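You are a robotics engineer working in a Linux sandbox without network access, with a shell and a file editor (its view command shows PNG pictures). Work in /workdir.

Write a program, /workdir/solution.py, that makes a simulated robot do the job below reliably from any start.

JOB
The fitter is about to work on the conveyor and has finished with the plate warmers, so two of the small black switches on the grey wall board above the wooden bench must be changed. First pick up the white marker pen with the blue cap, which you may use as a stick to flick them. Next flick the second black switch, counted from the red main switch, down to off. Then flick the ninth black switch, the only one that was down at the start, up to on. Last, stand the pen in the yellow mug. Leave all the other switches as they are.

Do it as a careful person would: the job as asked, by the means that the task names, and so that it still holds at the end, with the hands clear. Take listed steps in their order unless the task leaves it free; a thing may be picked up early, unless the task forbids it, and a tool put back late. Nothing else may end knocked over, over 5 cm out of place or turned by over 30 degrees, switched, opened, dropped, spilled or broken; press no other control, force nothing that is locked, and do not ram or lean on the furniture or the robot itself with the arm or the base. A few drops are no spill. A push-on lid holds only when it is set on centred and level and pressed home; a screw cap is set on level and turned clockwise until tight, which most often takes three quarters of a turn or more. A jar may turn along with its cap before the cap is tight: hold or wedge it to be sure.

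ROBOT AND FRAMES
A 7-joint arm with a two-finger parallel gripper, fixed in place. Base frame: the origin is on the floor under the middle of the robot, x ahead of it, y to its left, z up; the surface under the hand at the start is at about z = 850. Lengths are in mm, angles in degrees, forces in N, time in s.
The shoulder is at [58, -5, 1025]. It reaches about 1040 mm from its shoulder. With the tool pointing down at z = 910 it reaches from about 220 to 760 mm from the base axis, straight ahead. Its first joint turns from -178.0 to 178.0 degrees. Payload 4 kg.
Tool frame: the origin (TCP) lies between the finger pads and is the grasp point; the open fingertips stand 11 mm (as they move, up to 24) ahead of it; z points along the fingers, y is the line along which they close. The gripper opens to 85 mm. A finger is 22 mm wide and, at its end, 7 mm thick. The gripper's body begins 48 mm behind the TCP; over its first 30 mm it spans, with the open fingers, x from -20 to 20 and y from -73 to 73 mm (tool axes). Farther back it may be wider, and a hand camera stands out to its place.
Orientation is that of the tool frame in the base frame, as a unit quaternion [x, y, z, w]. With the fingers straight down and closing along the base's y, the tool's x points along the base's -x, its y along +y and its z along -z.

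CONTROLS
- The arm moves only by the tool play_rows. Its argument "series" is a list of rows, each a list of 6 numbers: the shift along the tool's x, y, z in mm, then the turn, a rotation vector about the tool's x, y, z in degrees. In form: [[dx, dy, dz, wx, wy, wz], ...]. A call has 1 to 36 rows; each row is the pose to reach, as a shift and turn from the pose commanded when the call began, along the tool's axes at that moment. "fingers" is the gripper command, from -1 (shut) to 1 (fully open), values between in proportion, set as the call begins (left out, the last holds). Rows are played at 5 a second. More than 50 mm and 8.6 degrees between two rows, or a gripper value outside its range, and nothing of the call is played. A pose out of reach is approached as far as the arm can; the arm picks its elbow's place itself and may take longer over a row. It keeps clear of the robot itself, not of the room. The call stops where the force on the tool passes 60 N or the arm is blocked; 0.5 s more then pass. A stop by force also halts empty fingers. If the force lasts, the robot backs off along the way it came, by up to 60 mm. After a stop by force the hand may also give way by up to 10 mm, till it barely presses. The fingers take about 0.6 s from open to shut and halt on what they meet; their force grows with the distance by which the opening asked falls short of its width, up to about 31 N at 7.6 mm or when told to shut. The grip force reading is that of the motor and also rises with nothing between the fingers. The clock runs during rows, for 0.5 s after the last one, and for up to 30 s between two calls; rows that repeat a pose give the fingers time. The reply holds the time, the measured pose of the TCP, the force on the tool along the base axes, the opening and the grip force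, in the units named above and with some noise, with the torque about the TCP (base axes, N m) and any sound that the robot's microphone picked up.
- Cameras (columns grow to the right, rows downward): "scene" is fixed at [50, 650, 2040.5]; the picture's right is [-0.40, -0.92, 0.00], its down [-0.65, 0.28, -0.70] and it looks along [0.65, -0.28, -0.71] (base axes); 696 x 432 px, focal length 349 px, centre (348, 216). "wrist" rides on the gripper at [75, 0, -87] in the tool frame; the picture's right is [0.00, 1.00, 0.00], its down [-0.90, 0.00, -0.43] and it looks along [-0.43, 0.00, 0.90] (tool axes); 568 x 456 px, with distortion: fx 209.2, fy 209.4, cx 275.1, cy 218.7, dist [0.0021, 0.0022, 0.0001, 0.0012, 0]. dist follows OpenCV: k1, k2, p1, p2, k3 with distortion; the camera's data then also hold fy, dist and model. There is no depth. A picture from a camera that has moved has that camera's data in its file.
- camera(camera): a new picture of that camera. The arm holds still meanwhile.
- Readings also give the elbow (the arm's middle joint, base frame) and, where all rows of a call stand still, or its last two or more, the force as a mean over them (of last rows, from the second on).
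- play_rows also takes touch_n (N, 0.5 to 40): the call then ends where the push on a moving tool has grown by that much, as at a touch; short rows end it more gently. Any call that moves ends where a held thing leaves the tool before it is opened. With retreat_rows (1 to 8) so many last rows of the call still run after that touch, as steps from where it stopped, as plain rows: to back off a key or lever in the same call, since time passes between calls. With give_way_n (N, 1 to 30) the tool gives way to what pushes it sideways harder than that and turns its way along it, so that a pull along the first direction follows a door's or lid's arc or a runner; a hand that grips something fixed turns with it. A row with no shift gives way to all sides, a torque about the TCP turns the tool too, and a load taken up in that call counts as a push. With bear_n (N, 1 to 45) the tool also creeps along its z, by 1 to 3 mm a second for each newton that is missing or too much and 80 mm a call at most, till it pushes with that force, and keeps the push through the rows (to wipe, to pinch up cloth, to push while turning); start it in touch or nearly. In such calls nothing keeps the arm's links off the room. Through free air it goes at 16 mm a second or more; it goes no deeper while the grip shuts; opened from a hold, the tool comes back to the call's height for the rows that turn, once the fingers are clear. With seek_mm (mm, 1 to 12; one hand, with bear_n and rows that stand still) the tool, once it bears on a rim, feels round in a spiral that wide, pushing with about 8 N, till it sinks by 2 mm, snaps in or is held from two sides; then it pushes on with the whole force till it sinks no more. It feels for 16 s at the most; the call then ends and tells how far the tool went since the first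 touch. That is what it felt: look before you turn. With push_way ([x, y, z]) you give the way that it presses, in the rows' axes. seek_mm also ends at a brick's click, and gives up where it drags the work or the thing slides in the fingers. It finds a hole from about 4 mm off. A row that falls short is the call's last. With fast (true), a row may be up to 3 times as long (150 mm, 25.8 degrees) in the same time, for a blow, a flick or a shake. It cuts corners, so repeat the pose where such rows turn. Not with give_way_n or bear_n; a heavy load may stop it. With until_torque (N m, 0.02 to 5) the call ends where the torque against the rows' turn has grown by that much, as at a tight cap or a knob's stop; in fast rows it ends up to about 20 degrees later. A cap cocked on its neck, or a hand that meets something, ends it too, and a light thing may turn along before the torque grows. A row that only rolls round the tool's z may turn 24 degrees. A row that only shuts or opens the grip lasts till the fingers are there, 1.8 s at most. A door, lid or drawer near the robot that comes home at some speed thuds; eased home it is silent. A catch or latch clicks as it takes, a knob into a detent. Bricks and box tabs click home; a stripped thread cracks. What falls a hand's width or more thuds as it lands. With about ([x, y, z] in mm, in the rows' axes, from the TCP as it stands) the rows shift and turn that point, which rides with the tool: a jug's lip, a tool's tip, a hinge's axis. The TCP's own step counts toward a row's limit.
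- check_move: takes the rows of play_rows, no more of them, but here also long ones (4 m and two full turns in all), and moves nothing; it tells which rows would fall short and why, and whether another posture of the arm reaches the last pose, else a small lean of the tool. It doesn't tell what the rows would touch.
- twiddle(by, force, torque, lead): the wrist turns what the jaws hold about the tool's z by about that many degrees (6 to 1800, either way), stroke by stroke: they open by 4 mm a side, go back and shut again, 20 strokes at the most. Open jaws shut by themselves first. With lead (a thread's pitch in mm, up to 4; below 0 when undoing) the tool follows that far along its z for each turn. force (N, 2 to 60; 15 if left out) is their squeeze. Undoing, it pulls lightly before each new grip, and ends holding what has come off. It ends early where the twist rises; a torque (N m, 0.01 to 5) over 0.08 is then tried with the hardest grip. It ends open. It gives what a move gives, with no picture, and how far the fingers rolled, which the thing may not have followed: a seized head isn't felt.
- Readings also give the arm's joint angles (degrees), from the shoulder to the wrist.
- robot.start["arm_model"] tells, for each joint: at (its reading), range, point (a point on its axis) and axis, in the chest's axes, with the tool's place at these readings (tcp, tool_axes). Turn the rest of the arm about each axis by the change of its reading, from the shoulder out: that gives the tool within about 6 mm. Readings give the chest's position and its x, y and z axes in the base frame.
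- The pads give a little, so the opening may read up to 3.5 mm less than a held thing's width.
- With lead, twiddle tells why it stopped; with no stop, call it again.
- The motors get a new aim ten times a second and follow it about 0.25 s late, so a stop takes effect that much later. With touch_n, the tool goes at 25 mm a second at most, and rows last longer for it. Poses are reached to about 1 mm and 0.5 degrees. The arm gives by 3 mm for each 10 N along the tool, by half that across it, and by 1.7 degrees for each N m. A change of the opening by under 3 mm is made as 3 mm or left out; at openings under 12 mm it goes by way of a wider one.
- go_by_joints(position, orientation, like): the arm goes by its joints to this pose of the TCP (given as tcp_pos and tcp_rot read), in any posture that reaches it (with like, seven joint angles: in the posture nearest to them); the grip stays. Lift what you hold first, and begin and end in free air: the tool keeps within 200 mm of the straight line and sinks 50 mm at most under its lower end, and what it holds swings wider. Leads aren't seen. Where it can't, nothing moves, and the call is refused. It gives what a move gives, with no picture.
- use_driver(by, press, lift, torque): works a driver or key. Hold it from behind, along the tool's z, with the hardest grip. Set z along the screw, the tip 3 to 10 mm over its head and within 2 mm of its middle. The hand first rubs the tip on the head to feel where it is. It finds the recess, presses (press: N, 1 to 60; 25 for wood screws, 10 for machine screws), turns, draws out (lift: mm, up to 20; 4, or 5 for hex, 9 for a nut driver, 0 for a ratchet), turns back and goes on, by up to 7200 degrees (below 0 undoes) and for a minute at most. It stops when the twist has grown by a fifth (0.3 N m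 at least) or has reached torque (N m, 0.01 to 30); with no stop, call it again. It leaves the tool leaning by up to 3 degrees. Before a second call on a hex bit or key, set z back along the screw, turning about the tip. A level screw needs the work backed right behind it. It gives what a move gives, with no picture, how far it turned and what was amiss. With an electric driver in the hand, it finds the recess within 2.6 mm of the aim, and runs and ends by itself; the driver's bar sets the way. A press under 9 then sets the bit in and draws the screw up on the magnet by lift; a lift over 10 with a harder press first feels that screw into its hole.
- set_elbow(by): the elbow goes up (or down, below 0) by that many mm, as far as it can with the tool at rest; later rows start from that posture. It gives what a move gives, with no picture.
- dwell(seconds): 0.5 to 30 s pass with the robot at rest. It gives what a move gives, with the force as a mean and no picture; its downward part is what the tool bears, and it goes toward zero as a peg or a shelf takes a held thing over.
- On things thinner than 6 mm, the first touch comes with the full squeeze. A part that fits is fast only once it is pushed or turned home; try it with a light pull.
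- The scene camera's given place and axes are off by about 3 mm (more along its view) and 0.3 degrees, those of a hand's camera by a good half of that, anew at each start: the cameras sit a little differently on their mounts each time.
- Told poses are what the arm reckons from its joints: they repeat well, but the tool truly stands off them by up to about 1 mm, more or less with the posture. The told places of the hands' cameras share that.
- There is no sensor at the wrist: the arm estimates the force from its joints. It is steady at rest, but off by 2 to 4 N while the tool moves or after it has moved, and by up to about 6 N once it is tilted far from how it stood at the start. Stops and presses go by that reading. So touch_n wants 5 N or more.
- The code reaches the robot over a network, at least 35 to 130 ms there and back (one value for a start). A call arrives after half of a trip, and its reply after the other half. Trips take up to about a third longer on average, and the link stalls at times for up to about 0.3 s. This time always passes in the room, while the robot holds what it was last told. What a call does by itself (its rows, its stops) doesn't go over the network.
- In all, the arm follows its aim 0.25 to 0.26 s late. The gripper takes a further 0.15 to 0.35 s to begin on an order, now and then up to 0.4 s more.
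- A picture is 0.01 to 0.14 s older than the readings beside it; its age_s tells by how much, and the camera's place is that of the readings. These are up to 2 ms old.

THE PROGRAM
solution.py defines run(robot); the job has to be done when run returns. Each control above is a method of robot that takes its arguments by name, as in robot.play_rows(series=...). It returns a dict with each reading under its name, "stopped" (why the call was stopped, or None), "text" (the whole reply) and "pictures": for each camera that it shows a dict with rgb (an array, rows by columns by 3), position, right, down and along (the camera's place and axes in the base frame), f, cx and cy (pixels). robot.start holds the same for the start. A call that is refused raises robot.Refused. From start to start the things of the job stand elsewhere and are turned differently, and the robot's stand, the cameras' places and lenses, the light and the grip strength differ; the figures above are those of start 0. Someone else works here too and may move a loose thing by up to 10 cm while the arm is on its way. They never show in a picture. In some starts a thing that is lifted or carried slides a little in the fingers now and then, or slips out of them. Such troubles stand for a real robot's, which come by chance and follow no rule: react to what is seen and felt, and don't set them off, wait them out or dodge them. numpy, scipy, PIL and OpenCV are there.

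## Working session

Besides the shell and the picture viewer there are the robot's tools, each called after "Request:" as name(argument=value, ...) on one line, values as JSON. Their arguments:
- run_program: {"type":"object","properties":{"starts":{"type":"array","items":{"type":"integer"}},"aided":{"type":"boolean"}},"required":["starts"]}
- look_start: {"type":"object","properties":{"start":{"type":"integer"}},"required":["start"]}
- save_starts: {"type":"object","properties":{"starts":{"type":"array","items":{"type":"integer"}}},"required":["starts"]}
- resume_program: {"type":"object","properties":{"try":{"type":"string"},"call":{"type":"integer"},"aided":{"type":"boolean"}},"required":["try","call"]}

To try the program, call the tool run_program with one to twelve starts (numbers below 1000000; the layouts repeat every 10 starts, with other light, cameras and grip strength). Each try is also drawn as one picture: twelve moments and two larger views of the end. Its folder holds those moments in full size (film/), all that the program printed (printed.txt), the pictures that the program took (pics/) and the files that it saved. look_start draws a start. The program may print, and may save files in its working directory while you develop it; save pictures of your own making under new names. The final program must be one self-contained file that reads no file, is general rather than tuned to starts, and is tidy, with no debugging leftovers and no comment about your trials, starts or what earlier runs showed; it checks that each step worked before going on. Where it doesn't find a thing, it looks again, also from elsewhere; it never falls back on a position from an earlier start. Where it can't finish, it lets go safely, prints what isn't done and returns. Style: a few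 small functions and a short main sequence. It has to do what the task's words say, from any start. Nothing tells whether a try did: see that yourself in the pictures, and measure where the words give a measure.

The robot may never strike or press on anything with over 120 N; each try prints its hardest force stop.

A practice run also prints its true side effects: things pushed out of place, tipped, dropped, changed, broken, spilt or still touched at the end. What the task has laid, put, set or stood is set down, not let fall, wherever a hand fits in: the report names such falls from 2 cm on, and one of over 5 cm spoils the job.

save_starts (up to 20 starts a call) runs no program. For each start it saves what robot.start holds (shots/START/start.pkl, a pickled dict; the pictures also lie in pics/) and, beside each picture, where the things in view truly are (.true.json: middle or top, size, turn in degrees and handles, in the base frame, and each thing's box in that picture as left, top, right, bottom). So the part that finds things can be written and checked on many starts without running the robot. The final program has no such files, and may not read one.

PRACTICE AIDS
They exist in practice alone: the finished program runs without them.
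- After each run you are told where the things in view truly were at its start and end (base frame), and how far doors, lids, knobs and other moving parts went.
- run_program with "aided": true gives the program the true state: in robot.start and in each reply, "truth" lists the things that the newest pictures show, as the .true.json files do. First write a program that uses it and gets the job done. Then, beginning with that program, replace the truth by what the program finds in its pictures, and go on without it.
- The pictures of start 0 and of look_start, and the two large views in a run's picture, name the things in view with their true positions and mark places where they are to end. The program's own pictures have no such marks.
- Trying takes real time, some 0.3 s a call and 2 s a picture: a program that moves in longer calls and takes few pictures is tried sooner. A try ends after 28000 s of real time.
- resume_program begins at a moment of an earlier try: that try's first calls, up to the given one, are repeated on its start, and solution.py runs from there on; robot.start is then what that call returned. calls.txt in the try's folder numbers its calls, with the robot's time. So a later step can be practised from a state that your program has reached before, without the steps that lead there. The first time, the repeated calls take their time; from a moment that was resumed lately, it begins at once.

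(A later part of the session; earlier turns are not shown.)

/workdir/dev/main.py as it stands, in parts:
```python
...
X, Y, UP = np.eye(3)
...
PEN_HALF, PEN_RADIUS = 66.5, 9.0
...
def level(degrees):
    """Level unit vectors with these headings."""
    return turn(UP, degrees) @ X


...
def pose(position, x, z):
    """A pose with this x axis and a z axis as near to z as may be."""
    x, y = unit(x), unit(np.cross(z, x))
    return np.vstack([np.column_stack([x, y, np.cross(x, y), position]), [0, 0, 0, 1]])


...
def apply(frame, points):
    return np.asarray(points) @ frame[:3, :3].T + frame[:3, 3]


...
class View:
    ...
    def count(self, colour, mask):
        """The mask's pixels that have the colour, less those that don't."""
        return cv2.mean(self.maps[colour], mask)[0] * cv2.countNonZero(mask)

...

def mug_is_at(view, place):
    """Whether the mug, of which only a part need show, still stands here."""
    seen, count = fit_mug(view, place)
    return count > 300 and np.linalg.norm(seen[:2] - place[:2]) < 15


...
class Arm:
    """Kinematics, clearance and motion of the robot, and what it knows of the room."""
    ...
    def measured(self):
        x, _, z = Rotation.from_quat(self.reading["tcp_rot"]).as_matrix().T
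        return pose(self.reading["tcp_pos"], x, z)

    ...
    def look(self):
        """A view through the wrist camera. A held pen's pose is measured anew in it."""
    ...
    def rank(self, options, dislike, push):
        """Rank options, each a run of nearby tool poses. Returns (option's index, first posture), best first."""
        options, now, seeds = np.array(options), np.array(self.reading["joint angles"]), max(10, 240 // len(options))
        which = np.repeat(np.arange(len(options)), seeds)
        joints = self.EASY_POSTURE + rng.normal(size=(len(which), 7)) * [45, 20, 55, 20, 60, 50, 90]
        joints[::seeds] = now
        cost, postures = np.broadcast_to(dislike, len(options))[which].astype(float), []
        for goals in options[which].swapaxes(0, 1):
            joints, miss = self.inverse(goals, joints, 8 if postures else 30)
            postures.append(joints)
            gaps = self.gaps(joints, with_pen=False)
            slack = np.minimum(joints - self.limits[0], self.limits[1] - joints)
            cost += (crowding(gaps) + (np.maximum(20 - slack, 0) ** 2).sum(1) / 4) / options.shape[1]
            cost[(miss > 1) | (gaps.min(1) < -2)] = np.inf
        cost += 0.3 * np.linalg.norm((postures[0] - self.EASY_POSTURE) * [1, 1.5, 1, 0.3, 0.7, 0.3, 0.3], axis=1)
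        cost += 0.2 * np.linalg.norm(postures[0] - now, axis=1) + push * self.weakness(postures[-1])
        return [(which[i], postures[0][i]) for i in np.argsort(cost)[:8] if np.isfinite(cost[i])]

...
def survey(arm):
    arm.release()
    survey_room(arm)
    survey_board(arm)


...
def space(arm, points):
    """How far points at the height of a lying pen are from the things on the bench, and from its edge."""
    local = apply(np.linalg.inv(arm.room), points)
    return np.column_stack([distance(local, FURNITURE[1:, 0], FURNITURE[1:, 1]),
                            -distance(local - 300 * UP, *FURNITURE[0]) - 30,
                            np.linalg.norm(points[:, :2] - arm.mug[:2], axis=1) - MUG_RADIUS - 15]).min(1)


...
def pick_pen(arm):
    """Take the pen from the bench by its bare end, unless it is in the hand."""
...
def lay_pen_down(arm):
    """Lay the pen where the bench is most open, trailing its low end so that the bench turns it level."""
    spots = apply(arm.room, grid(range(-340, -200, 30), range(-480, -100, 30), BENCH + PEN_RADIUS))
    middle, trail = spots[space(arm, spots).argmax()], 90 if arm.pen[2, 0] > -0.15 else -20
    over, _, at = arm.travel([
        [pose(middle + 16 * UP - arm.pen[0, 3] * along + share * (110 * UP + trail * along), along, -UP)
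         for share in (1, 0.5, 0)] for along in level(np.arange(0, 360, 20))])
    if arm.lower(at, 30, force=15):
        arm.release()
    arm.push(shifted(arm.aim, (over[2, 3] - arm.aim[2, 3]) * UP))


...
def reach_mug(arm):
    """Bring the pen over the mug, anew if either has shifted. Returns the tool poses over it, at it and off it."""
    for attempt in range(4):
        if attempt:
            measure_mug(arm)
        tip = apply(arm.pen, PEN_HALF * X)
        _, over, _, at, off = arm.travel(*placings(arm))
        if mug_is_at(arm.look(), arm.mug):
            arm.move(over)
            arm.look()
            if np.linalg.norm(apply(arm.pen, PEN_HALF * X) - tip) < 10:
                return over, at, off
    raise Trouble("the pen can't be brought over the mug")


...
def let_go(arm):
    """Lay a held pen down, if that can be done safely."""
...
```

Request:
resume_program(try="036_start5246", call=125)

```text
start 5246: the program ran to its end; ended at 175 s after 0 calls; force stops 0; side effects: marker is still touched; picture: runs/037_start5246/film.png
truly, at the start (base frame, mm): marker pen middle [515.0, -67.0, 859.0], turned 78.0 degrees; conveyor breaker middle [750.0, 284.0, 1443.0], turned to 60.0 degrees (shut 0.0, open 60.0); warmers breaker middle [750.0, -122.0, 1427.0], turned to -0.0 degrees (shut 0.0, open 60.0); mug middle [382.0, 234.0, 896.0], turned 127.0 degrees; standpipe middle [530.0, 295.0, 985.0], turned 0.0 degrees; cold tap middle [699.0, 185.0, 936.0], turned -90.0 degrees; test pump lever middle [680.0, -223.0, 1160.0], turned to -0.0 degrees (shut 0.0, open 30.0); standpipe middle [530.0, 370.0, 985.0], turned 0.0 degrees; water pump pliers middle [360.0, -149.0, 858.0], turned 85.0 degrees; hot tap middle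 [699.0, 295.0, 936.0], turned -90.0 degrees; cutlery breaker middle [750.0, 52.0, 1443.0], turned to 60.0 degrees (shut 0.0, open 60.0); glasswashers breaker middle [750.0, 110.0, 1443.0], turned to 60.0 degrees (shut 0.0, open 60.0); lift breaker middle [750.0, -6.0, 1443.0], turned to 60.0 degrees (shut 0.0, open 60.0); extractor breaker middle [750.0, 168.0, 1443.0], turned to 60.0 degrees (shut 0.0, open 60.0); potwash breaker middle [750.0, -64.0, 1443.0], turned to 60.0 degrees (shut 0.0, open 60.0); standpipe middle [530.0, 445.0, 985.0], turned 0.0 degrees
truly, at the end (base frame, mm): marker pen middle [551.0, 14.0, 960.0], turned -47.0 degrees; conveyor breaker middle [750.0, 284.0, 1443.0], turned to 59.4 degrees (shut 0.0, open 60.0); warmers breaker middle [750.0, -122.0, 1443.0], turned to 60.0 degrees (shut 0.0, open 60.0); mug middle [382.0, 234.0, 896.0], turned 127.0 degrees; cold tap middle [699.0, 185.0, 936.0], turned -90.0 degrees; standpipe middle [530.0, 295.0, 985.0], turned 0.0 degrees; water pump pliers middle [360.0, -149.0, 858.0], turned 85.0 degrees; hot tap middle [699.0, 295.0, 936.0], turned -90.0 degrees; standpipe middle [530.0, 370.0, 985.0], turned 0.0 degrees; top small parts chest drawer middle [478.0, 70.0, 657.0], slid to 0.0 (shut 0.0, open 315.0); test pump lever middle [680.0, -223.0, 1160.0], turned to -0.0 degrees (shut 0.0, open 30.0); standpipe middle [530.0, 445.0, 985.0], turned 0.0 degrees; cold tap middle [699.0, 405.0, 936.0], turned -90.0 degrees; second small parts chest drawer middle [478.0, 70.0, 561.0], slid to 0.0 (shut 0.0, open 315.0)
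truly, parts that move: conveyor breaker turns from 0 (shut) to 60 (open) degrees: 60 at the start, 31.9 to 60 on the way, 59.4 at the end; warmers breaker turns from 0 (shut) to 60 (open) degrees: -0 at the start, -0 to 60 on the way, 60 at the end; test pump lever turns from 0 (shut) to 30 (open) degrees: -0 at the start, -0 to -0 on the way, -0 at the end; cutlery breaker turns from 0 (shut) to 60 (open) degrees: 60 at the start, 60 to 60 on the way, 60 at the end; glasswashers breaker turns from 0 (shut) to 60 (open) degrees: 60 at the start, 60 to 60 on the way, 60 at the end; lift breaker turns from 0 (shut) to 60 (open) degrees: 60 at the start, 60 to 60 on the way, 60 at the end; extractor breaker turns from 0 (shut) to 60 (open) degrees: 60 at the start, 60 to 60 on the way, 60 at the end; potwash breaker turns from 0 (shut) to 60 (open) degrees: 60 at the start, 60 to 60 on the way, 60 at the end
t: 174.7
tcp_pos: [525.3, 40.9, 983.1]
tcp_rot: [0.937, -0.348, -0.007, 0.002]
contact_force: [-13.4, 3.7, 0.6]
mean force: [-13.64, 3.86, 0.69]
moment: [0.03, 0.35, -0.72]
width: 20.3
gripper_force: 21.6
joint angles: [10.1, 25.1, 8.0, 86.1, -3.7, 69.9, -42.3]
elbow: [238.1, 26.0, 1405.0]
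joints allow a turn about the tool's z of: [180.0, -270.0]
chest position: [-0.2, -0.1, 1024.9]
chest axes: [[1.0, 0.0, 0.0004], [0.0, 1.0, -0.0001], [-0.0004, 0.0001, 1.0]]
```

Request:
resume_program(try="036_start5246", call=124)

```text
start 5246: the program ran to its end; ended at 174 s after 0 calls; force stops 0; side effects: marker is still touched; picture: runs/038_start5246/film.png
truly, at the start (base frame, mm): marker pen middle [515.0, -67.0, 859.0], turned 78.0 degrees; conveyor breaker middle [750.0, 284.0, 1443.0], turned to 60.0 degrees (shut 0.0, open 60.0); warmers breaker middle [750.0, -122.0, 1427.0], turned to -0.0 degrees (shut 0.0, open 60.0); mug middle [382.0, 234.0, 896.0], turned 127.0 degrees; standpipe middle [530.0, 295.0, 985.0], turned 0.0 degrees; cold tap middle [699.0, 185.0, 936.0], turned -90.0 degrees; test pump lever middle [680.0, -223.0, 1160.0], turned to -0.0 degrees (shut 0.0, open 30.0); standpipe middle [530.0, 370.0, 985.0], turned 0.0 degrees; water pump pliers middle [360.0, -149.0, 858.0], turned 85.0 degrees; hot tap middle [699.0, 295.0, 936.0], turned -90.0 degrees; cutlery breaker middle [750.0, 52.0, 1443.0], turned to 60.0 degrees (shut 0.0, open 60.0); glasswashers breaker middle [750.0, 110.0, 1443.0], turned to 60.0 degrees (shut 0.0, open 60.0); lift breaker middle [750.0, -6.0, 1443.0], turned to 60.0 degrees (shut 0.0, open 60.0); extractor breaker middle [750.0, 168.0, 1443.0], turned to 60.0 degrees (shut 0.0, open 60.0); potwash breaker middle [750.0, -64.0, 1443.0], turned to 60.0 degrees (shut 0.0, open 60.0); standpipe middle [530.0, 445.0, 985.0], turned 0.0 degrees
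truly, at the end (base frame, mm): marker pen middle [551.0, 14.0, 960.0], turned -47.0 degrees; conveyor breaker middle [750.0, 284.0, 1443.0], turned to 59.4 degrees (shut 0.0, open 60.0); warmers breaker middle [750.0, -122.0, 1443.0], turned to 60.0 degrees (shut 0.0, open 60.0); mug middle [382.0, 234.0, 896.0], turned 127.0 degrees; cold tap middle [699.0, 185.0, 936.0], turned -90.0 degrees; standpipe middle [530.0, 295.0, 985.0], turned 0.0 degrees; water pump pliers middle [360.0, -149.0, 858.0], turned 85.0 degrees; hot tap middle [699.0, 295.0, 936.0], turned -90.0 degrees; standpipe middle [530.0, 370.0, 985.0], turned 0.0 degrees; top small parts chest drawer middle [478.0, 70.0, 657.0], slid to 0.0 (shut 0.0, open 315.0); test pump lever middle [680.0, -223.0, 1160.0], turned to -0.0 degrees (shut 0.0, open 30.0); standpipe middle [530.0, 445.0, 985.0], turned 0.0 degrees; cold tap middle [699.0, 405.0, 936.0], turned -90.0 degrees; second small parts chest drawer middle [478.0, 70.0, 561.0], slid to 0.0 (shut 0.0, open 315.0)
truly, parts that move: conveyor breaker turns from 0 (shut) to 60 (open) degrees: 60 at the start, 31.9 to 60 on the way, 59.4 at the end; warmers breaker turns from 0 (shut) to 60 (open) degrees: -0 at the start, -0 to 60 on the way, 60 at the end; test pump lever turns from 0 (shut) to 30 (open) degrees: -0 at the start, -0 to -0 on the way, -0 at the end; cutlery breaker turns from 0 (shut) to 60 (open) degrees: 60 at the start, 60 to 60 on the way, 60 at the end; glasswashers breaker turns from 0 (shut) to 60 (open) degrees: 60 at the start, 60 to 60 on the way, 60 at the end; lift breaker turns from 0 (shut) to 60 (open) degrees: 60 at the start, 60 to 60 on the way, 60 at the end; extractor breaker turns from 0 (shut) to 60 (open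) degrees: 60 at the start, 60 to 60 on the way, 60 at the end; potwash breaker turns from 0 (shut) to 60 (open) degrees: 60 at the start, 60 to 60 on the way, 60 at the end
t: 173.9
tcp_pos: [524.9, 40.8, 983.4]
tcp_rot: [0.937, -0.348, -0.01, 0.003]
contact_force: [-14.0, 4.3, 0.4]
moment: [0.02, 0.37, -0.7]
width: 19.9
gripper_force: 21.8
joint angles: [10.0, 25.2, 8.0, 86.0, -3.7, 70.2, -42.3]
elbow: [238.1, 25.9, 1404.9]
chest position: [-0.2, -0.1, 1024.9]
chest axes: [[1.0, 0.0, 0.0005], [0.0, 1.0, -0.0001], [-0.0005, 0.0001, 1.0]]
```

```bash
cd /workdir; cp dev/main.py solution.py; cmp solution.py dev/old/main_h.py && echo restored
```

```text
restored
```

```bash
cd /workdir; cmp solution.py dev/old/main_h.py && cmp solution.py dev/main.py && echo "solution intact"; ls runs/037_start5246 runs/037_start5246/film; cat dev/mk_resume.py; cat dev/wrap.py; cat dev/montage.py
```

```text
solution intact
runs/037_start5246:
calls.txt
film
film.png
printed.txt
solution.py

runs/037_start5246/film:
00_0s.png
01_12s.png
02_30s.png
03_44s.png
04_62s.png
05_73s.png
06_90s.png
07_101s.png
08_119s.png
09_134s.png
10_160s.png
11_175s.png
"""usage: mk_resume.py start run lookindex experiment.py"""
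import sys, pickle, base64, numpy as np
from data import looks
st = pickle.load(open(f'/workdir/shots/{sys.argv[1]}/start.pkl', 'rb'))
L = looks(sys.argv[2])[int(sys.argv[3])]
small = {k: st[k] for k in ('arm_model', 'chest position', 'tcp_pos', 'tcp_rot', 'joint angles')}
small['pictures'] = {'wrist': {'position': st['pictures']['wrist']['position'], 'rgb': np.full((4, 4, 3), 100, np.uint8)}}
blob = base64.b64encode(pickle.dumps((small, {k: L[k] for k in ('room', 'mug', 'white')}))).decode()
open('/workdir/solution.py', 'w').write(open('main.py').read() + open('wrap.py').read() + f'''
import base64
def rebuild(robot):
    small, L = pickle.loads(base64.b64decode("{blob}"))
    class P:
        start = small
        def __getattr__(s, n): return getattr(robot, n)
    arm = Arm(P())
    arm.room, arm.mug, arm.white = L['room'], L['mug'], L['white']
    arm.reading = robot.play_rows(series=[[0] * 6]); arm.aim = arm.measured()
    return arm
''' + open(sys.argv[4]).read())


# ---- development logging
import pickle, inspect, time
N = [0]
LAST = {}
def _wrap():
    init, look, note, follow, lower, push = Arm.__init__, Arm.look, Arm.note, Arm.follow, Arm.lower, Arm.push
    def init2(self, robot):
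        init(self, robot); cam = robot.camera
        class P:
            def __getattr__(s, k): return getattr(robot, k)
            def camera(s, camera):
                r = cam(camera=camera); LAST['r'] = r; return r
        self.robot = P()
    def look2(self):
        old = self.pen
        try: return look(self)
        finally:
            r = LAST['r']
            if old is not None and self.pen is not None and np.linalg.norm(apply(old, 66*X)-apply(self.pen, 66*X)) > 6:
                print(f" hold t{self.reading['t']:.0f}", old[[0,2],3].round().tolist(), round(np.degrees(np.arcsin(old[2,0]))), '->', self.pen[[0,2],3].round().tolist(), round(np.degrees(np.arcsin(self.pen[2,0]))))
            pickle.dump(dict(pic=r['pictures']['wrist'], truth=r.get('truth'), tool=self.measured(), pen=self.pen, hold=(True, self.depth), room=self.room, mug=self.mug, white=self.white, where=inspect.stack()[1].function.replace('check_hold', inspect.stack()[2].function), reading={k: v for k, v in self.reading.items() if k not in ('pictures', 'truth')}), open(f'look{N[0]:02d}.pkl', 'wb')); N[0] += 1
    def note2(self, reading, goal):
        if reading['stopped'] and 'as much' not in reading['stopped']: print(' STOP', reading['t'], reading['stopped'][:60], reading['tcp_pos'], reading['contact_force'])
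        note(self, reading, goal)
    def follow2(self, way):
        ok = follow(self, way)
        if not ok: print(' follow failed', self.reading['t'])
        return ok
    def lower2(self, goal, leeway, **k):
        ok = lower(self, goal, leeway, **k); print(f" lower {self.reading['tcp_pos'][2]-2.5-goal[2,3]:.1f}", ok); return ok
    def push2(self, goal, *a, **k):
        ok = push(self, goal, *a, **k); f = inspect.stack()[1]
        if f.function == 'stroke' and 'unstopped' in f.code_context[0]:
            e = apply(np.linalg.inv(self.room) @ self.measured() @ self.pen, -PEN_HALF * X)
            LAST.setdefault('s', []).append(f"{e[2]-ROW:.0f}/{-e[0]-f.frame.f_locals['error']:.0f}/{self.reading['contact_force'][2]-f.frame.f_locals['idle']:.0f}"); LAST['q'] = np.round(self.reading['joint angles']).astype(int).tolist()
        elif LAST.get('s'): print(' stroke', f"g{self.reading['gripper_force']:.0f} err{f.frame.f_locals.get('error', 0):.1f}", *LAST.pop('s')[1:])
        return ok
    Arm.__init__, Arm.look, Arm.note, Arm.follow, Arm.lower, Arm.push = init2, look2, note2, follow2, lower2, push2
_wrap()
import sys
from data import *
def montage(ims,cols,name,s=1):
    ims=[cv2.resize(i,None,fx=s,fy=s,interpolation=cv2.INTER_AREA if s<1 else cv2.INTER_CUBIC) for i in ims]
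    h=max(i.shape[0] for i in ims);w=max(i.shape[1] for i in ims)
    out=np.zeros((h*((len(ims)+cols-1)//cols),w*cols,3),np.uint8)
    for k,i in enumerate(ims): out[k//cols*h:k//cols*h+i.shape[0],k%cols*w:k%cols*w+i.shape[1]]=i
    cv2.imwrite(name,out[...,::-1])
if __name__=='__main__':
    L=looks(sys.argv[1]); ims=[]
    for k,l in enumerate(L):
        im=np.array(l['pic']['rgb']).copy(); cv2.putText(im,f"{k} {l['where']}",(5,440),0,1,(255,0,255),2); ims.append(im)
    montage(ims,4,'/tmp/m.png',.75)
```

View /workdir/runs/037_start5246/film.png

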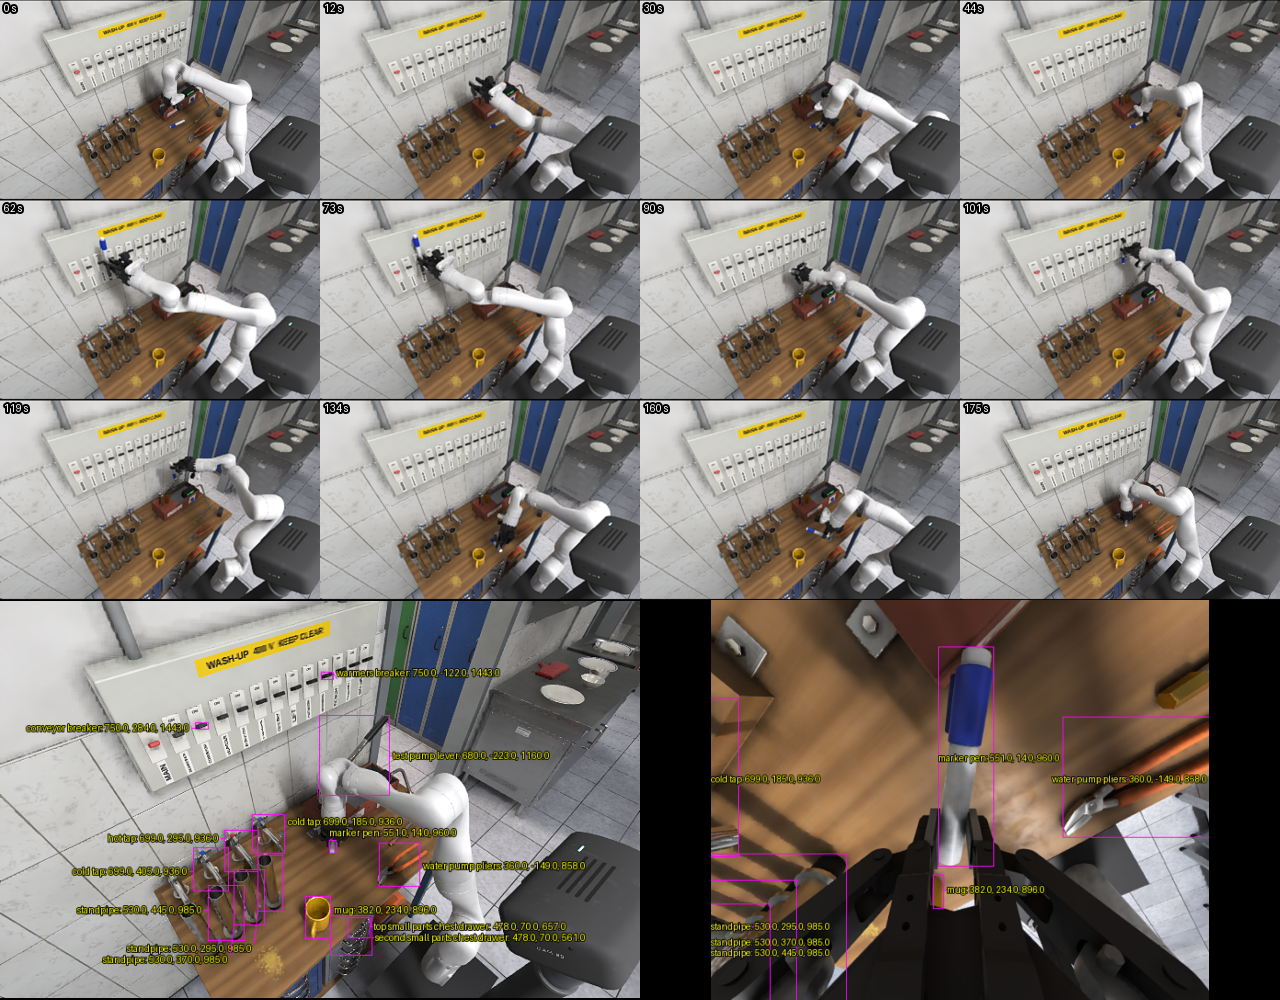

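```bash
cd /workdir/dev; python3 - <<'E'
s=open('main.py').read()
def rep(a,b):
    global s
    assert s.count(a)==1,(a,s.count(a))
    s=s.replace(a,b)
rep('''            postures.append(joints)
            gaps = self.gaps(joints, with_pen=False)
''','''            gaps = self.gaps(joints, with_pen=not postures)        # after the first pose the pen is meant to touch
            postures.append(joints)
''')
rep('''def mug_is_at(view, place):
''','''def mug_is_at(view, place, leeway=15):
''')
rep('''np.linalg.norm(seen[:2] - place[:2]) < 15
''','''np.linalg.norm(seen[:2] - place[:2]) < leeway
''')
rep('''        if mug_is_at(arm.look(), arm.mug):
''','''        if mug_is_at(arm.look(), arm.mug, 30 if attempt else 15):      # a fresh look from above outweighs this low one
''')
rep('''    over, _, at = arm.travel([
        [pose(middle + 16 * UP - arm.pen[0, 3] * along + share * (110 * UP + trail * along), along, -UP)
         for share in (1, 0.5, 0)] for along in level(np.arange(0, 360, 20))])
''','''    ways = level(np.arange(0, 360, 20))
    options = [[pose(middle + 16 * UP - arm.pen[0, 3] * along + share * (110 * UP + trail * along), along, -UP)
                for share in (1, 0.5, 0)] for along in ways]
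    over, _, at = arm.travel(options, 5 * np.maximum(40 - space(arm, middle + (PEN_HALF + trail) * ways), 0))
''')
open('main.py','w').write(s)
E
awk 'length>120' main.py; diff old/main_h.py main.py
cat > /tmp/exp_lay.py <<'E'

def run(robot):
    arm = Arm(robot)
    survey(arm)
    travel = Arm.travel
    def travel2(self, *a, **k):
        try:
            return travel(self, *a, **k)
        finally:
            f = np.linalg.norm(self.reading['contact_force'])
            if inspect.stack()[1].function == 'lay_pen_down' or f > 8:
                tip = None if self.pen is None else apply(np.linalg.inv(self.room) @ self.measured() @ self.pen, PEN_HALF * X).round()
                print(' travel', inspect.stack()[1].function, f"force {f:.1f} tip", tip, 'gap', self.gaps(np.array([self.reading['joint angles']])).min().round())
    Arm.travel = travel2
    for k in range(3):
        try:
            pick_pen(arm)
            reach_mug(arm)
            lay_pen_down(arm)
            print('laid', k, arm.pen is None)
        except Trouble as t:
            print('Trouble', t)
            let_go(arm)
E
cat main.py wrap.py /tmp/exp_lay.py > ../solution.py; python3 -c "import ast;ast.parse(open('/workdir/solution.py').read())"
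```

```text
337c337
< def mug_is_at(view, place):
---
> def mug_is_at(view, place, leeway=15):
340c340
<     return count > 300 and np.linalg.norm(seen[:2] - place[:2]) < 15
---
>     return count > 300 and np.linalg.norm(seen[:2] - place[:2]) < leeway
455a456
>             gaps = self.gaps(joints, with_pen=not postures)        # after the first pose the pen is meant to touch
457d457
<             gaps = self.gaps(joints, with_pen=False)
737,739c737,740
<     over, _, at = arm.travel([
<         [pose(middle + 16 * UP - arm.pen[0, 3] * along + share * (110 * UP + trail * along), along, -UP)
<          for share in (1, 0.5, 0)] for along in level(np.arange(0, 360, 20))])
---
>     ways = level(np.arange(0, 360, 20))
>     options = [[pose(middle + 16 * UP - arm.pen[0, 3] * along + share * (110 * UP + trail * along), along, -UP)
>                 for share in (1, 0.5, 0)] for along in ways]
>     over, _, at = arm.travel(options, 5 * np.maximum(40 - space(arm, middle + (PEN_HALF + trail) * ways), 0))
819c820
<         if mug_is_at(arm.look(), arm.mug):
---
>         if mug_is_at(arm.look(), arm.mug, 30 if attempt else 15):      # a fresh look from above outweighs this low one
```

Request:
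resume_program(try="036_start5246", call=0)

```text
refused: call: 1 to 189 in that try
```

```bash
cd /workdir; head -3 runs/036_start5246/calls.txt
```

```text
1 2.4 s play_rows
2 6.1 s go_by_joints
3 8.9 s go_by_joints
```

Request:
resume_program(try="036_start5246", call=1)

```text
start 5246: the program crashed; ended at 2 s after 0 calls; force stops 0; side effects: none; picture: runs/039_start5246/film.png
truly, at the start (base frame, mm): marker pen middle [515.0, -67.0, 859.0], turned 78.0 degrees; conveyor breaker middle [750.0, 284.0, 1443.0], turned to 60.0 degrees (shut 0.0, open 60.0); warmers breaker middle [750.0, -122.0, 1427.0], turned to -0.0 degrees (shut 0.0, open 60.0); mug middle [382.0, 234.0, 896.0], turned 127.0 degrees; standpipe middle [530.0, 295.0, 985.0], turned 0.0 degrees; cold tap middle [699.0, 185.0, 936.0], turned -90.0 degrees; test pump lever middle [680.0, -223.0, 1160.0], turned to -0.0 degrees (shut 0.0, open 30.0); standpipe middle [530.0, 370.0, 985.0], turned 0.0 degrees; water pump pliers middle [360.0, -149.0, 858.0], turned 85.0 degrees; hot tap middle [699.0, 295.0, 936.0], turned -90.0 degrees; cutlery breaker middle [750.0, 52.0, 1443.0], turned to 60.0 degrees (shut 0.0, open 60.0); glasswashers breaker middle [750.0, 110.0, 1443.0], turned to 60.0 degrees (shut 0.0, open 60.0); lift breaker middle [750.0, -6.0, 1443.0], turned to 60.0 degrees (shut 0.0, open 60.0); extractor breaker middle [750.0, 168.0, 1443.0], turned to 60.0 degrees (shut 0.0, open 60.0); potwash breaker middle [750.0, -64.0, 1443.0], turned to 60.0 degrees (shut 0.0, open 60.0); standpipe middle [530.0, 445.0, 985.0], turned 0.0 degrees
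truly, at the end (base frame, mm): marker pen middle [515.0, -67.0, 859.0], turned 78.0 degrees; conveyor breaker middle [750.0, 284.0, 1443.0], turned to 60.0 degrees (shut 0.0, open 60.0); warmers breaker middle [750.0, -122.0, 1427.0], turned to -0.0 degrees (shut 0.0, open 60.0); mug middle [382.0, 234.0, 896.0], turned 127.0 degrees; standpipe middle [530.0, 295.0, 985.0], turned 0.0 degrees; cold tap middle [699.0, 185.0, 936.0], turned -90.0 degrees; test pump lever middle [680.0, -223.0, 1160.0], turned to -0.0 degrees (shut 0.0, open 30.0); standpipe middle [530.0, 370.0, 985.0], turned 0.0 degrees; water pump pliers middle [360.0, -149.0, 858.0], turned 85.0 degrees; hot tap middle [699.0, 295.0, 936.0], turned -90.0 degrees; cutlery breaker middle [750.0, 52.0, 1443.0], turned to 60.0 degrees (shut 0.0, open 60.0); glasswashers breaker middle [750.0, 110.0, 1443.0], turned to 60.0 degrees (shut 0.0, open 60.0); lift breaker middle [750.0, -6.0, 1443.0], turned to 60.0 degrees (shut 0.0, open 60.0); extractor breaker middle [750.0, 168.0, 1443.0], turned to 60.0 degrees (shut 0.0, open 60.0); potwash breaker middle [750.0, -64.0, 1443.0], turned to 60.0 degrees (shut 0.0, open 60.0); standpipe middle [530.0, 445.0, 985.0], turned 0.0 degrees
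truly, parts that move: conveyor breaker turns from 0 (shut) to 60 (open) degrees: 60 at the start, 60 to 60 on the way, 60 at the end; warmers breaker turns from 0 (shut) to 60 (open) degrees: -0 at the start, -0 to -0 on the way, -0 at the end; test pump lever turns from 0 (shut) to 30 (open) degrees: -0 at the start, -0 to -0 on the way, -0 at the end; cutlery breaker turns from 0 (shut) to 60 (open) degrees: 60 at the start, 60 to 60 on the way, 60 at the end; glasswashers breaker turns from 0 (shut) to 60 (open) degrees: 60 at the start, 60 to 60 on the way, 60 at the end; lift breaker turns from 0 (shut) to 60 (open) degrees: 60 at the start, 60 to 60 on the way, 60 at the end; extractor breaker turns from 0 (shut) to 60 (open) degrees: 60 at the start, 60 to 60 on the way, 60 at the end; potwash breaker turns from 0 (shut) to 60 (open) degrees: 60 at the start, 60 to 60 on the way, 60 at the end
Traceback (most recent call last):
  File "solution.py", line 916, in run
    arm = Arm(robot)
  File "solution.py", line 882, in init2
    init(self, robot); cam = robot.camera
    ~~~~^^^^^^^^^^^^^
  File "solution.py", line 368, in __init__
    chest, wrist = np.array(robot.start["chest position"]), robot.start["pictures"]["wrist"]
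                                                            ~~~~~~~~~~~~~~~~~~~~~~~^^^^^^^^^
KeyError: 'wrist'
```

```bash
cd /workdir/dev; sed -i 's/^    arm = Arm(robot)$/    robot.start["pictures"] = {c: robot.camera(camera=c)["pictures"][c] for c in ("scene", "wrist")}\n    arm = Arm(robot)/' /tmp/exp_lay.py; cat main.py wrap.py /tmp/exp_lay.py > ../solution.py; head -6 /tmp/exp_lay.py
```

```text
def run(robot):
    robot.start["pictures"] = {c: robot.camera(camera=c)["pictures"][c] for c in ("scene", "wrist")}
    arm = Arm(robot)
    survey(arm)
    travel = Arm.travel
```

Request:
resume_program(try="036_start5246", call=1)

```text
start 5246: the program ran to its end; ended at 251 s after 151 calls; force stops 0; side effects: none; picture: runs/040_start5246/film.png
truly, at the start (base frame, mm): marker pen middle [515.0, -67.0, 859.0], turned 78.0 degrees; conveyor breaker middle [750.0, 284.0, 1443.0], turned to 60.0 degrees (shut 0.0, open 60.0); warmers breaker middle [750.0, -122.0, 1427.0], turned to -0.0 degrees (shut 0.0, open 60.0); mug middle [382.0, 234.0, 896.0], turned 127.0 degrees; standpipe middle [530.0, 295.0, 985.0], turned 0.0 degrees; cold tap middle [699.0, 185.0, 936.0], turned -90.0 degrees; test pump lever middle [680.0, -223.0, 1160.0], turned to -0.0 degrees (shut 0.0, open 30.0); standpipe middle [530.0, 370.0, 985.0], turned 0.0 degrees; water pump pliers middle [360.0, -149.0, 858.0], turned 85.0 degrees; hot tap middle [699.0, 295.0, 936.0], turned -90.0 degrees; cutlery breaker middle [750.0, 52.0, 1443.0], turned to 60.0 degrees (shut 0.0, open 60.0); glasswashers breaker middle [750.0, 110.0, 1443.0], turned to 60.0 degrees (shut 0.0, open 60.0); lift breaker middle [750.0, -6.0, 1443.0], turned to 60.0 degrees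 (shut 0.0, open 60.0); extractor breaker middle [750.0, 168.0, 1443.0], turned to 60.0 degrees (shut 0.0, open 60.0); potwash breaker middle [750.0, -64.0, 1443.0], turned to 60.0 degrees (shut 0.0, open 60.0); standpipe middle [530.0, 445.0, 985.0], turned 0.0 degrees
truly, at the end (base frame, mm): marker pen middle [499.0, 73.0, 859.0], turned 1.0 degrees; conveyor breaker middle [750.0, 284.0, 1443.0], turned to 60.0 degrees (shut 0.0, open 60.0); warmers breaker middle [750.0, -122.0, 1427.0], turned to -0.0 degrees (shut 0.0, open 60.0); mug middle [382.0, 234.0, 896.0], turned 127.0 degrees; standpipe middle [530.0, 295.0, 985.0], turned 0.0 degrees; water pump pliers middle [360.0, -149.0, 858.0], turned 85.0 degrees; cold tap middle [699.0, 185.0, 936.0], turned -90.0 degrees; standpipe middle [530.0, 370.0, 985.0], turned 0.0 degrees; top small parts chest drawer middle [478.0, 70.0, 657.0], slid to 0.0 (shut 0.0, open 315.0); hot tap middle [699.0, 295.0, 936.0], turned -90.0 degrees; standpipe middle [530.0, 445.0, 985.0], turned 0.0 degrees; test pump lever middle [680.0, -223.0, 1160.0], turned to -0.0 degrees (shut 0.0, open 30.0); second small parts chest drawer middle [478.0, 70.0, 561.0], slid to 0.0 (shut 0.0, open 315.0); cold tap middle [699.0, 405.0, 936.0], turned -90.0 degrees; top fittings chest drawer middle [478.0, 370.0, 657.0], slid to 0.0 (shut 0.0, open 315.0)
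truly, parts that move: conveyor breaker turns from 0 (shut) to 60 (open) degrees: 60 at the start, 60 to 60 on the way, 60 at the end; warmers breaker turns from 0 (shut) to 60 (open) degrees: -0 at the start, -0 to -0 on the way, -0 at the end; test pump lever turns from 0 (shut) to 30 (open) degrees: -0 at the start, -0 to -0 on the way, -0 at the end; cutlery breaker turns from 0 (shut) to 60 (open) degrees: 60 at the start, 60 to 60 on the way, 60 at the end; glasswashers breaker turns from 0 (shut) to 60 (open) degrees: 60 at the start, 60 to 60 on the way, 60 at the end; lift breaker turns from 0 (shut) to 60 (open) degrees: 60 at the start, 60 to 60 on the way, 60 at the end; extractor breaker turns from 0 (shut) to 60 (open) degrees: 60 at the start, 60 to 60 on the way, 60 at the end; potwash breaker turns from 0 (shut) to 60 (open) degrees: 60 at the start, 60 to 60 on the way, 60 at the end
 lower -2.7 True
 travel lay_pen_down force 1.2 tip [-124. -328.  962.] gap 23.0
 lower 1.7 True
laid 0 True
 lower -2.7 True
 travel lay_pen_down force 2.2 tip [-251. -483.  945.] gap 29.0
 lower 1.6 True
laid 1 True
 lower -2.8 True
 travel lay_pen_down force 3.4 tip [-123. -328.  963.] gap 23.0
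 lower 0.3 True
laid 2 True
```

Request:
resume_program(try="036_start5243", call=1)

```text
start 5243: the program ran to its end; ended at 220 s after 125 calls; force stops 0; side effects: none; picture: runs/041_start5243/film.png
truly, at the start (base frame, mm): marker pen middle [498.0, 17.0, 859.0], turned 168.0 degrees; conveyor breaker middle [750.0, 234.0, 1443.0], turned to 60.0 degrees (shut 0.0, open 60.0); warmers breaker middle [750.0, -172.0, 1427.0], turned to -0.0 degrees (shut 0.0, open 60.0); mug middle [381.0, 301.0, 896.0], turned 163.0 degrees; standpipe middle [530.0, 245.0, 985.0], turned 0.0 degrees; standpipe middle [530.0, 320.0, 985.0], turned 0.0 degrees; water pump pliers middle [360.0, -199.0, 858.0], turned 85.0 degrees; cold tap middle [699.0, 135.0, 936.0], turned -90.0 degrees; standpipe middle [530.0, 395.0, 985.0], turned 0.0 degrees; test pump lever middle [680.0, -273.0, 1160.0], turned to -0.0 degrees (shut 0.0, open 30.0)
truly, at the end (base frame, mm): marker pen middle [488.0, 50.0, 859.0], turned -20.0 degrees; conveyor breaker middle [750.0, 234.0, 1443.0], turned to 60.0 degrees (shut 0.0, open 60.0); warmers breaker middle [750.0, -172.0, 1427.0], turned to -0.0 degrees (shut 0.0, open 60.0); mug middle [381.0, 301.0, 896.0], turned 163.0 degrees; standpipe middle [530.0, 245.0, 985.0], turned 0.0 degrees; standpipe middle [530.0, 320.0, 985.0], turned 0.0 degrees; cold tap middle [699.0, 135.0, 936.0], turned -90.0 degrees; water pump pliers middle [360.0, -199.0, 858.0], turned 85.0 degrees; hot tap middle [699.0, 245.0, 936.0], turned -90.0 degrees; standpipe middle [530.0, 395.0, 985.0], turned 0.0 degrees; cold tap middle [699.0, 355.0, 936.0], turned -90.0 degrees; standpipe middle [530.0, 470.0, 985.0],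 turned 0.0 degrees; test pump lever middle [680.0, -273.0, 1160.0], turned to -0.0 degrees (shut 0.0, open 30.0)
truly, parts that move: conveyor breaker turns from 0 (shut) to 60 (open) degrees: 60 at the start, 60 to 60 on the way, 60 at the end; warmers breaker turns from 0 (shut) to 60 (open) degrees: -0 at the start, -0 to -0 on the way, -0 at the end; test pump lever turns from 0 (shut) to 30 (open) degrees: -0 at the start, -0 to -0 on the way, -0 at the end; extractor breaker turns from 0 (shut) to 60 (open) degrees: 60 at the start, 60 to 60 on the way, 60 at the end; glasswashers breaker turns from 0 (shut) to 60 (open) degrees: 60 at the start, 60 to 60 on the way, 60 at the end; disposer breaker turns from 0 (shut) to 60 (open) degrees: 60 at the start, 60 to 60 on the way, 60 at the end; cutlery breaker turns from 0 (shut) to 60 (open) degrees: 60 at the start, 60 to 60 on the way, 60 at the end; lift breaker turns from 0 (shut) to 60 (open) degrees: 60 at the start, 60 to 60 on the way, 60 at the end
 lower -2.8 True
 travel lay_pen_down force 1.3 tip [-133. -352.  973.] gap 25.0
 lower 1.9 True
laid 0 True
 lower -3.0 True
 hold t127 [38.0, 16.0] 0 -> [39.0, 16.0] -6
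 travel lay_pen_down force 2.0 tip [-133. -353.  975.] gap 25.0
 lower 0.4 True
laid 1 True
 lower -2.8 True
 travel lay_pen_down force 1.2 tip [-133. -353.  974.] gap 25.0
 lower -0.5 True
laid 2 True
```

Request:
resume_program(try="036_start5248", call=1)

```text
start 5248: the program ran to its end; ended at 202 s after 116 calls; force stops 0; side effects: none; picture: runs/042_start5248/film.png
truly, at the start (base frame, mm): marker pen middle [499.0, -7.0, 859.0], turned 37.0 degrees; conveyor breaker middle [750.0, 234.0, 1443.0], turned to 60.0 degrees (shut 0.0, open 60.0); warmers breaker middle [750.0, -172.0, 1427.0], turned to -0.0 degrees (shut 0.0, open 60.0); mug middle [418.0, 230.0, 896.0], turned 44.0 degrees; standpipe middle [530.0, 245.0, 985.0], turned 0.0 degrees; water pump pliers middle [360.0, -199.0, 858.0], turned 85.0 degrees; standpipe middle [530.0, 320.0, 985.0], turned 0.0 degrees; cold tap middle [699.0, 135.0, 936.0], turned -90.0 degrees; test pump lever middle [680.0, -273.0, 1160.0], turned to -0.0 degrees (shut 0.0, open 30.0); standpipe middle [530.0, 395.0, 985.0], turned 0.0 degrees
truly, at the end (base frame, mm): marker pen middle [517.0, 51.0, 859.0], turned -20.0 degrees; conveyor breaker middle [750.0, 234.0, 1443.0], turned to 60.0 degrees (shut 0.0, open 60.0); warmers breaker middle [750.0, -172.0, 1427.0], turned to -0.0 degrees (shut 0.0, open 60.0); mug middle [418.0, 230.0, 896.0], turned 44.0 degrees; standpipe middle [530.0, 245.0, 985.0], turned 0.0 degrees; cold tap middle [699.0, 135.0, 936.0], turned -90.0 degrees; standpipe middle [530.0, 320.0, 985.0], turned 0.0 degrees; hot tap middle [699.0, 245.0, 936.0], turned -90.0 degrees; water pump pliers middle [360.0, -199.0, 858.0], turned 85.0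 degrees; top small parts chest drawer middle [478.0, 20.0, 657.0], slid to 0.0 (shut 0.0, open 315.0); standpipe middle [530.0, 395.0, 985.0], turned 0.0 degrees; cold tap middle [699.0, 355.0, 936.0], turned -90.0 degrees; test pump lever middle [680.0, -273.0, 1160.0], turned to -0.0 degrees (shut 0.0, open 30.0); second small parts chest drawer middle [478.0, 20.0, 561.0], slid to 0.0 (shut 0.0, open 315.0)
truly, parts that move: conveyor breaker turns from 0 (shut) to 60 (open) degrees: 60 at the start, 60 to 60 on the way, 60 at the end; warmers breaker turns from 0 (shut) to 60 (open) degrees: -0 at the start, -0 to -0 on the way, -0 at the end; test pump lever turns from 0 (shut) to 30 (open) degrees: -0 at the start, -0 to -0 on the way, -0 at the end; extractor breaker turns from 0 (shut) to 60 (open) degrees: 60 at the start, 60 to 60 on the way, 60 at the end; disposer breaker turns from 0 (shut) to 60 (open) degrees: 60 at the start, 60 to 60 on the way, 60 at the end; glasswashers breaker turns from 0 (shut) to 60 (open) degrees: 60 at the start, 60 to 60 on the way, 60 at the end; cutlery breaker turns from 0 (shut) to 60 (open) degrees: 60 at the start, 60 to 60 on the way, 60 at the end; dishwasher breaker turns from 0 (shut) to 60 (open) degrees: 60 at the start, 60 to 60 on the way, 60 at the end
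 lower -3.0 True
 travel lay_pen_down force 1.7 tip [-103. -354.  968.] gap 21.0
 lower -0.3 True
laid 0 True
 lower -2.4 True
 travel lay_pen_down force 2.5 tip [-222. -453.  948.] gap 26.0
 lower 1.3 True
laid 1 True
 lower -2.9 True
 travel lay_pen_down force 0.7 tip [-103. -354.  967.] gap 21.0
 lower -0.2 True
laid 2 True
```

```bash
cd /workdir; cp dev/main.py solution.py; cp dev/main.py dev/old/main_i.py; wc -l solution.py; grep -nE "pickle|inspect|open\(|truth|base64" solution.py; python3 -m pyflakes solution.py 2>&1 | head; ls runs | tail -3
```

```text
872 solution.py
python3.13: No module named pyflakes
040_start5246
041_start5243
042_start5248
```

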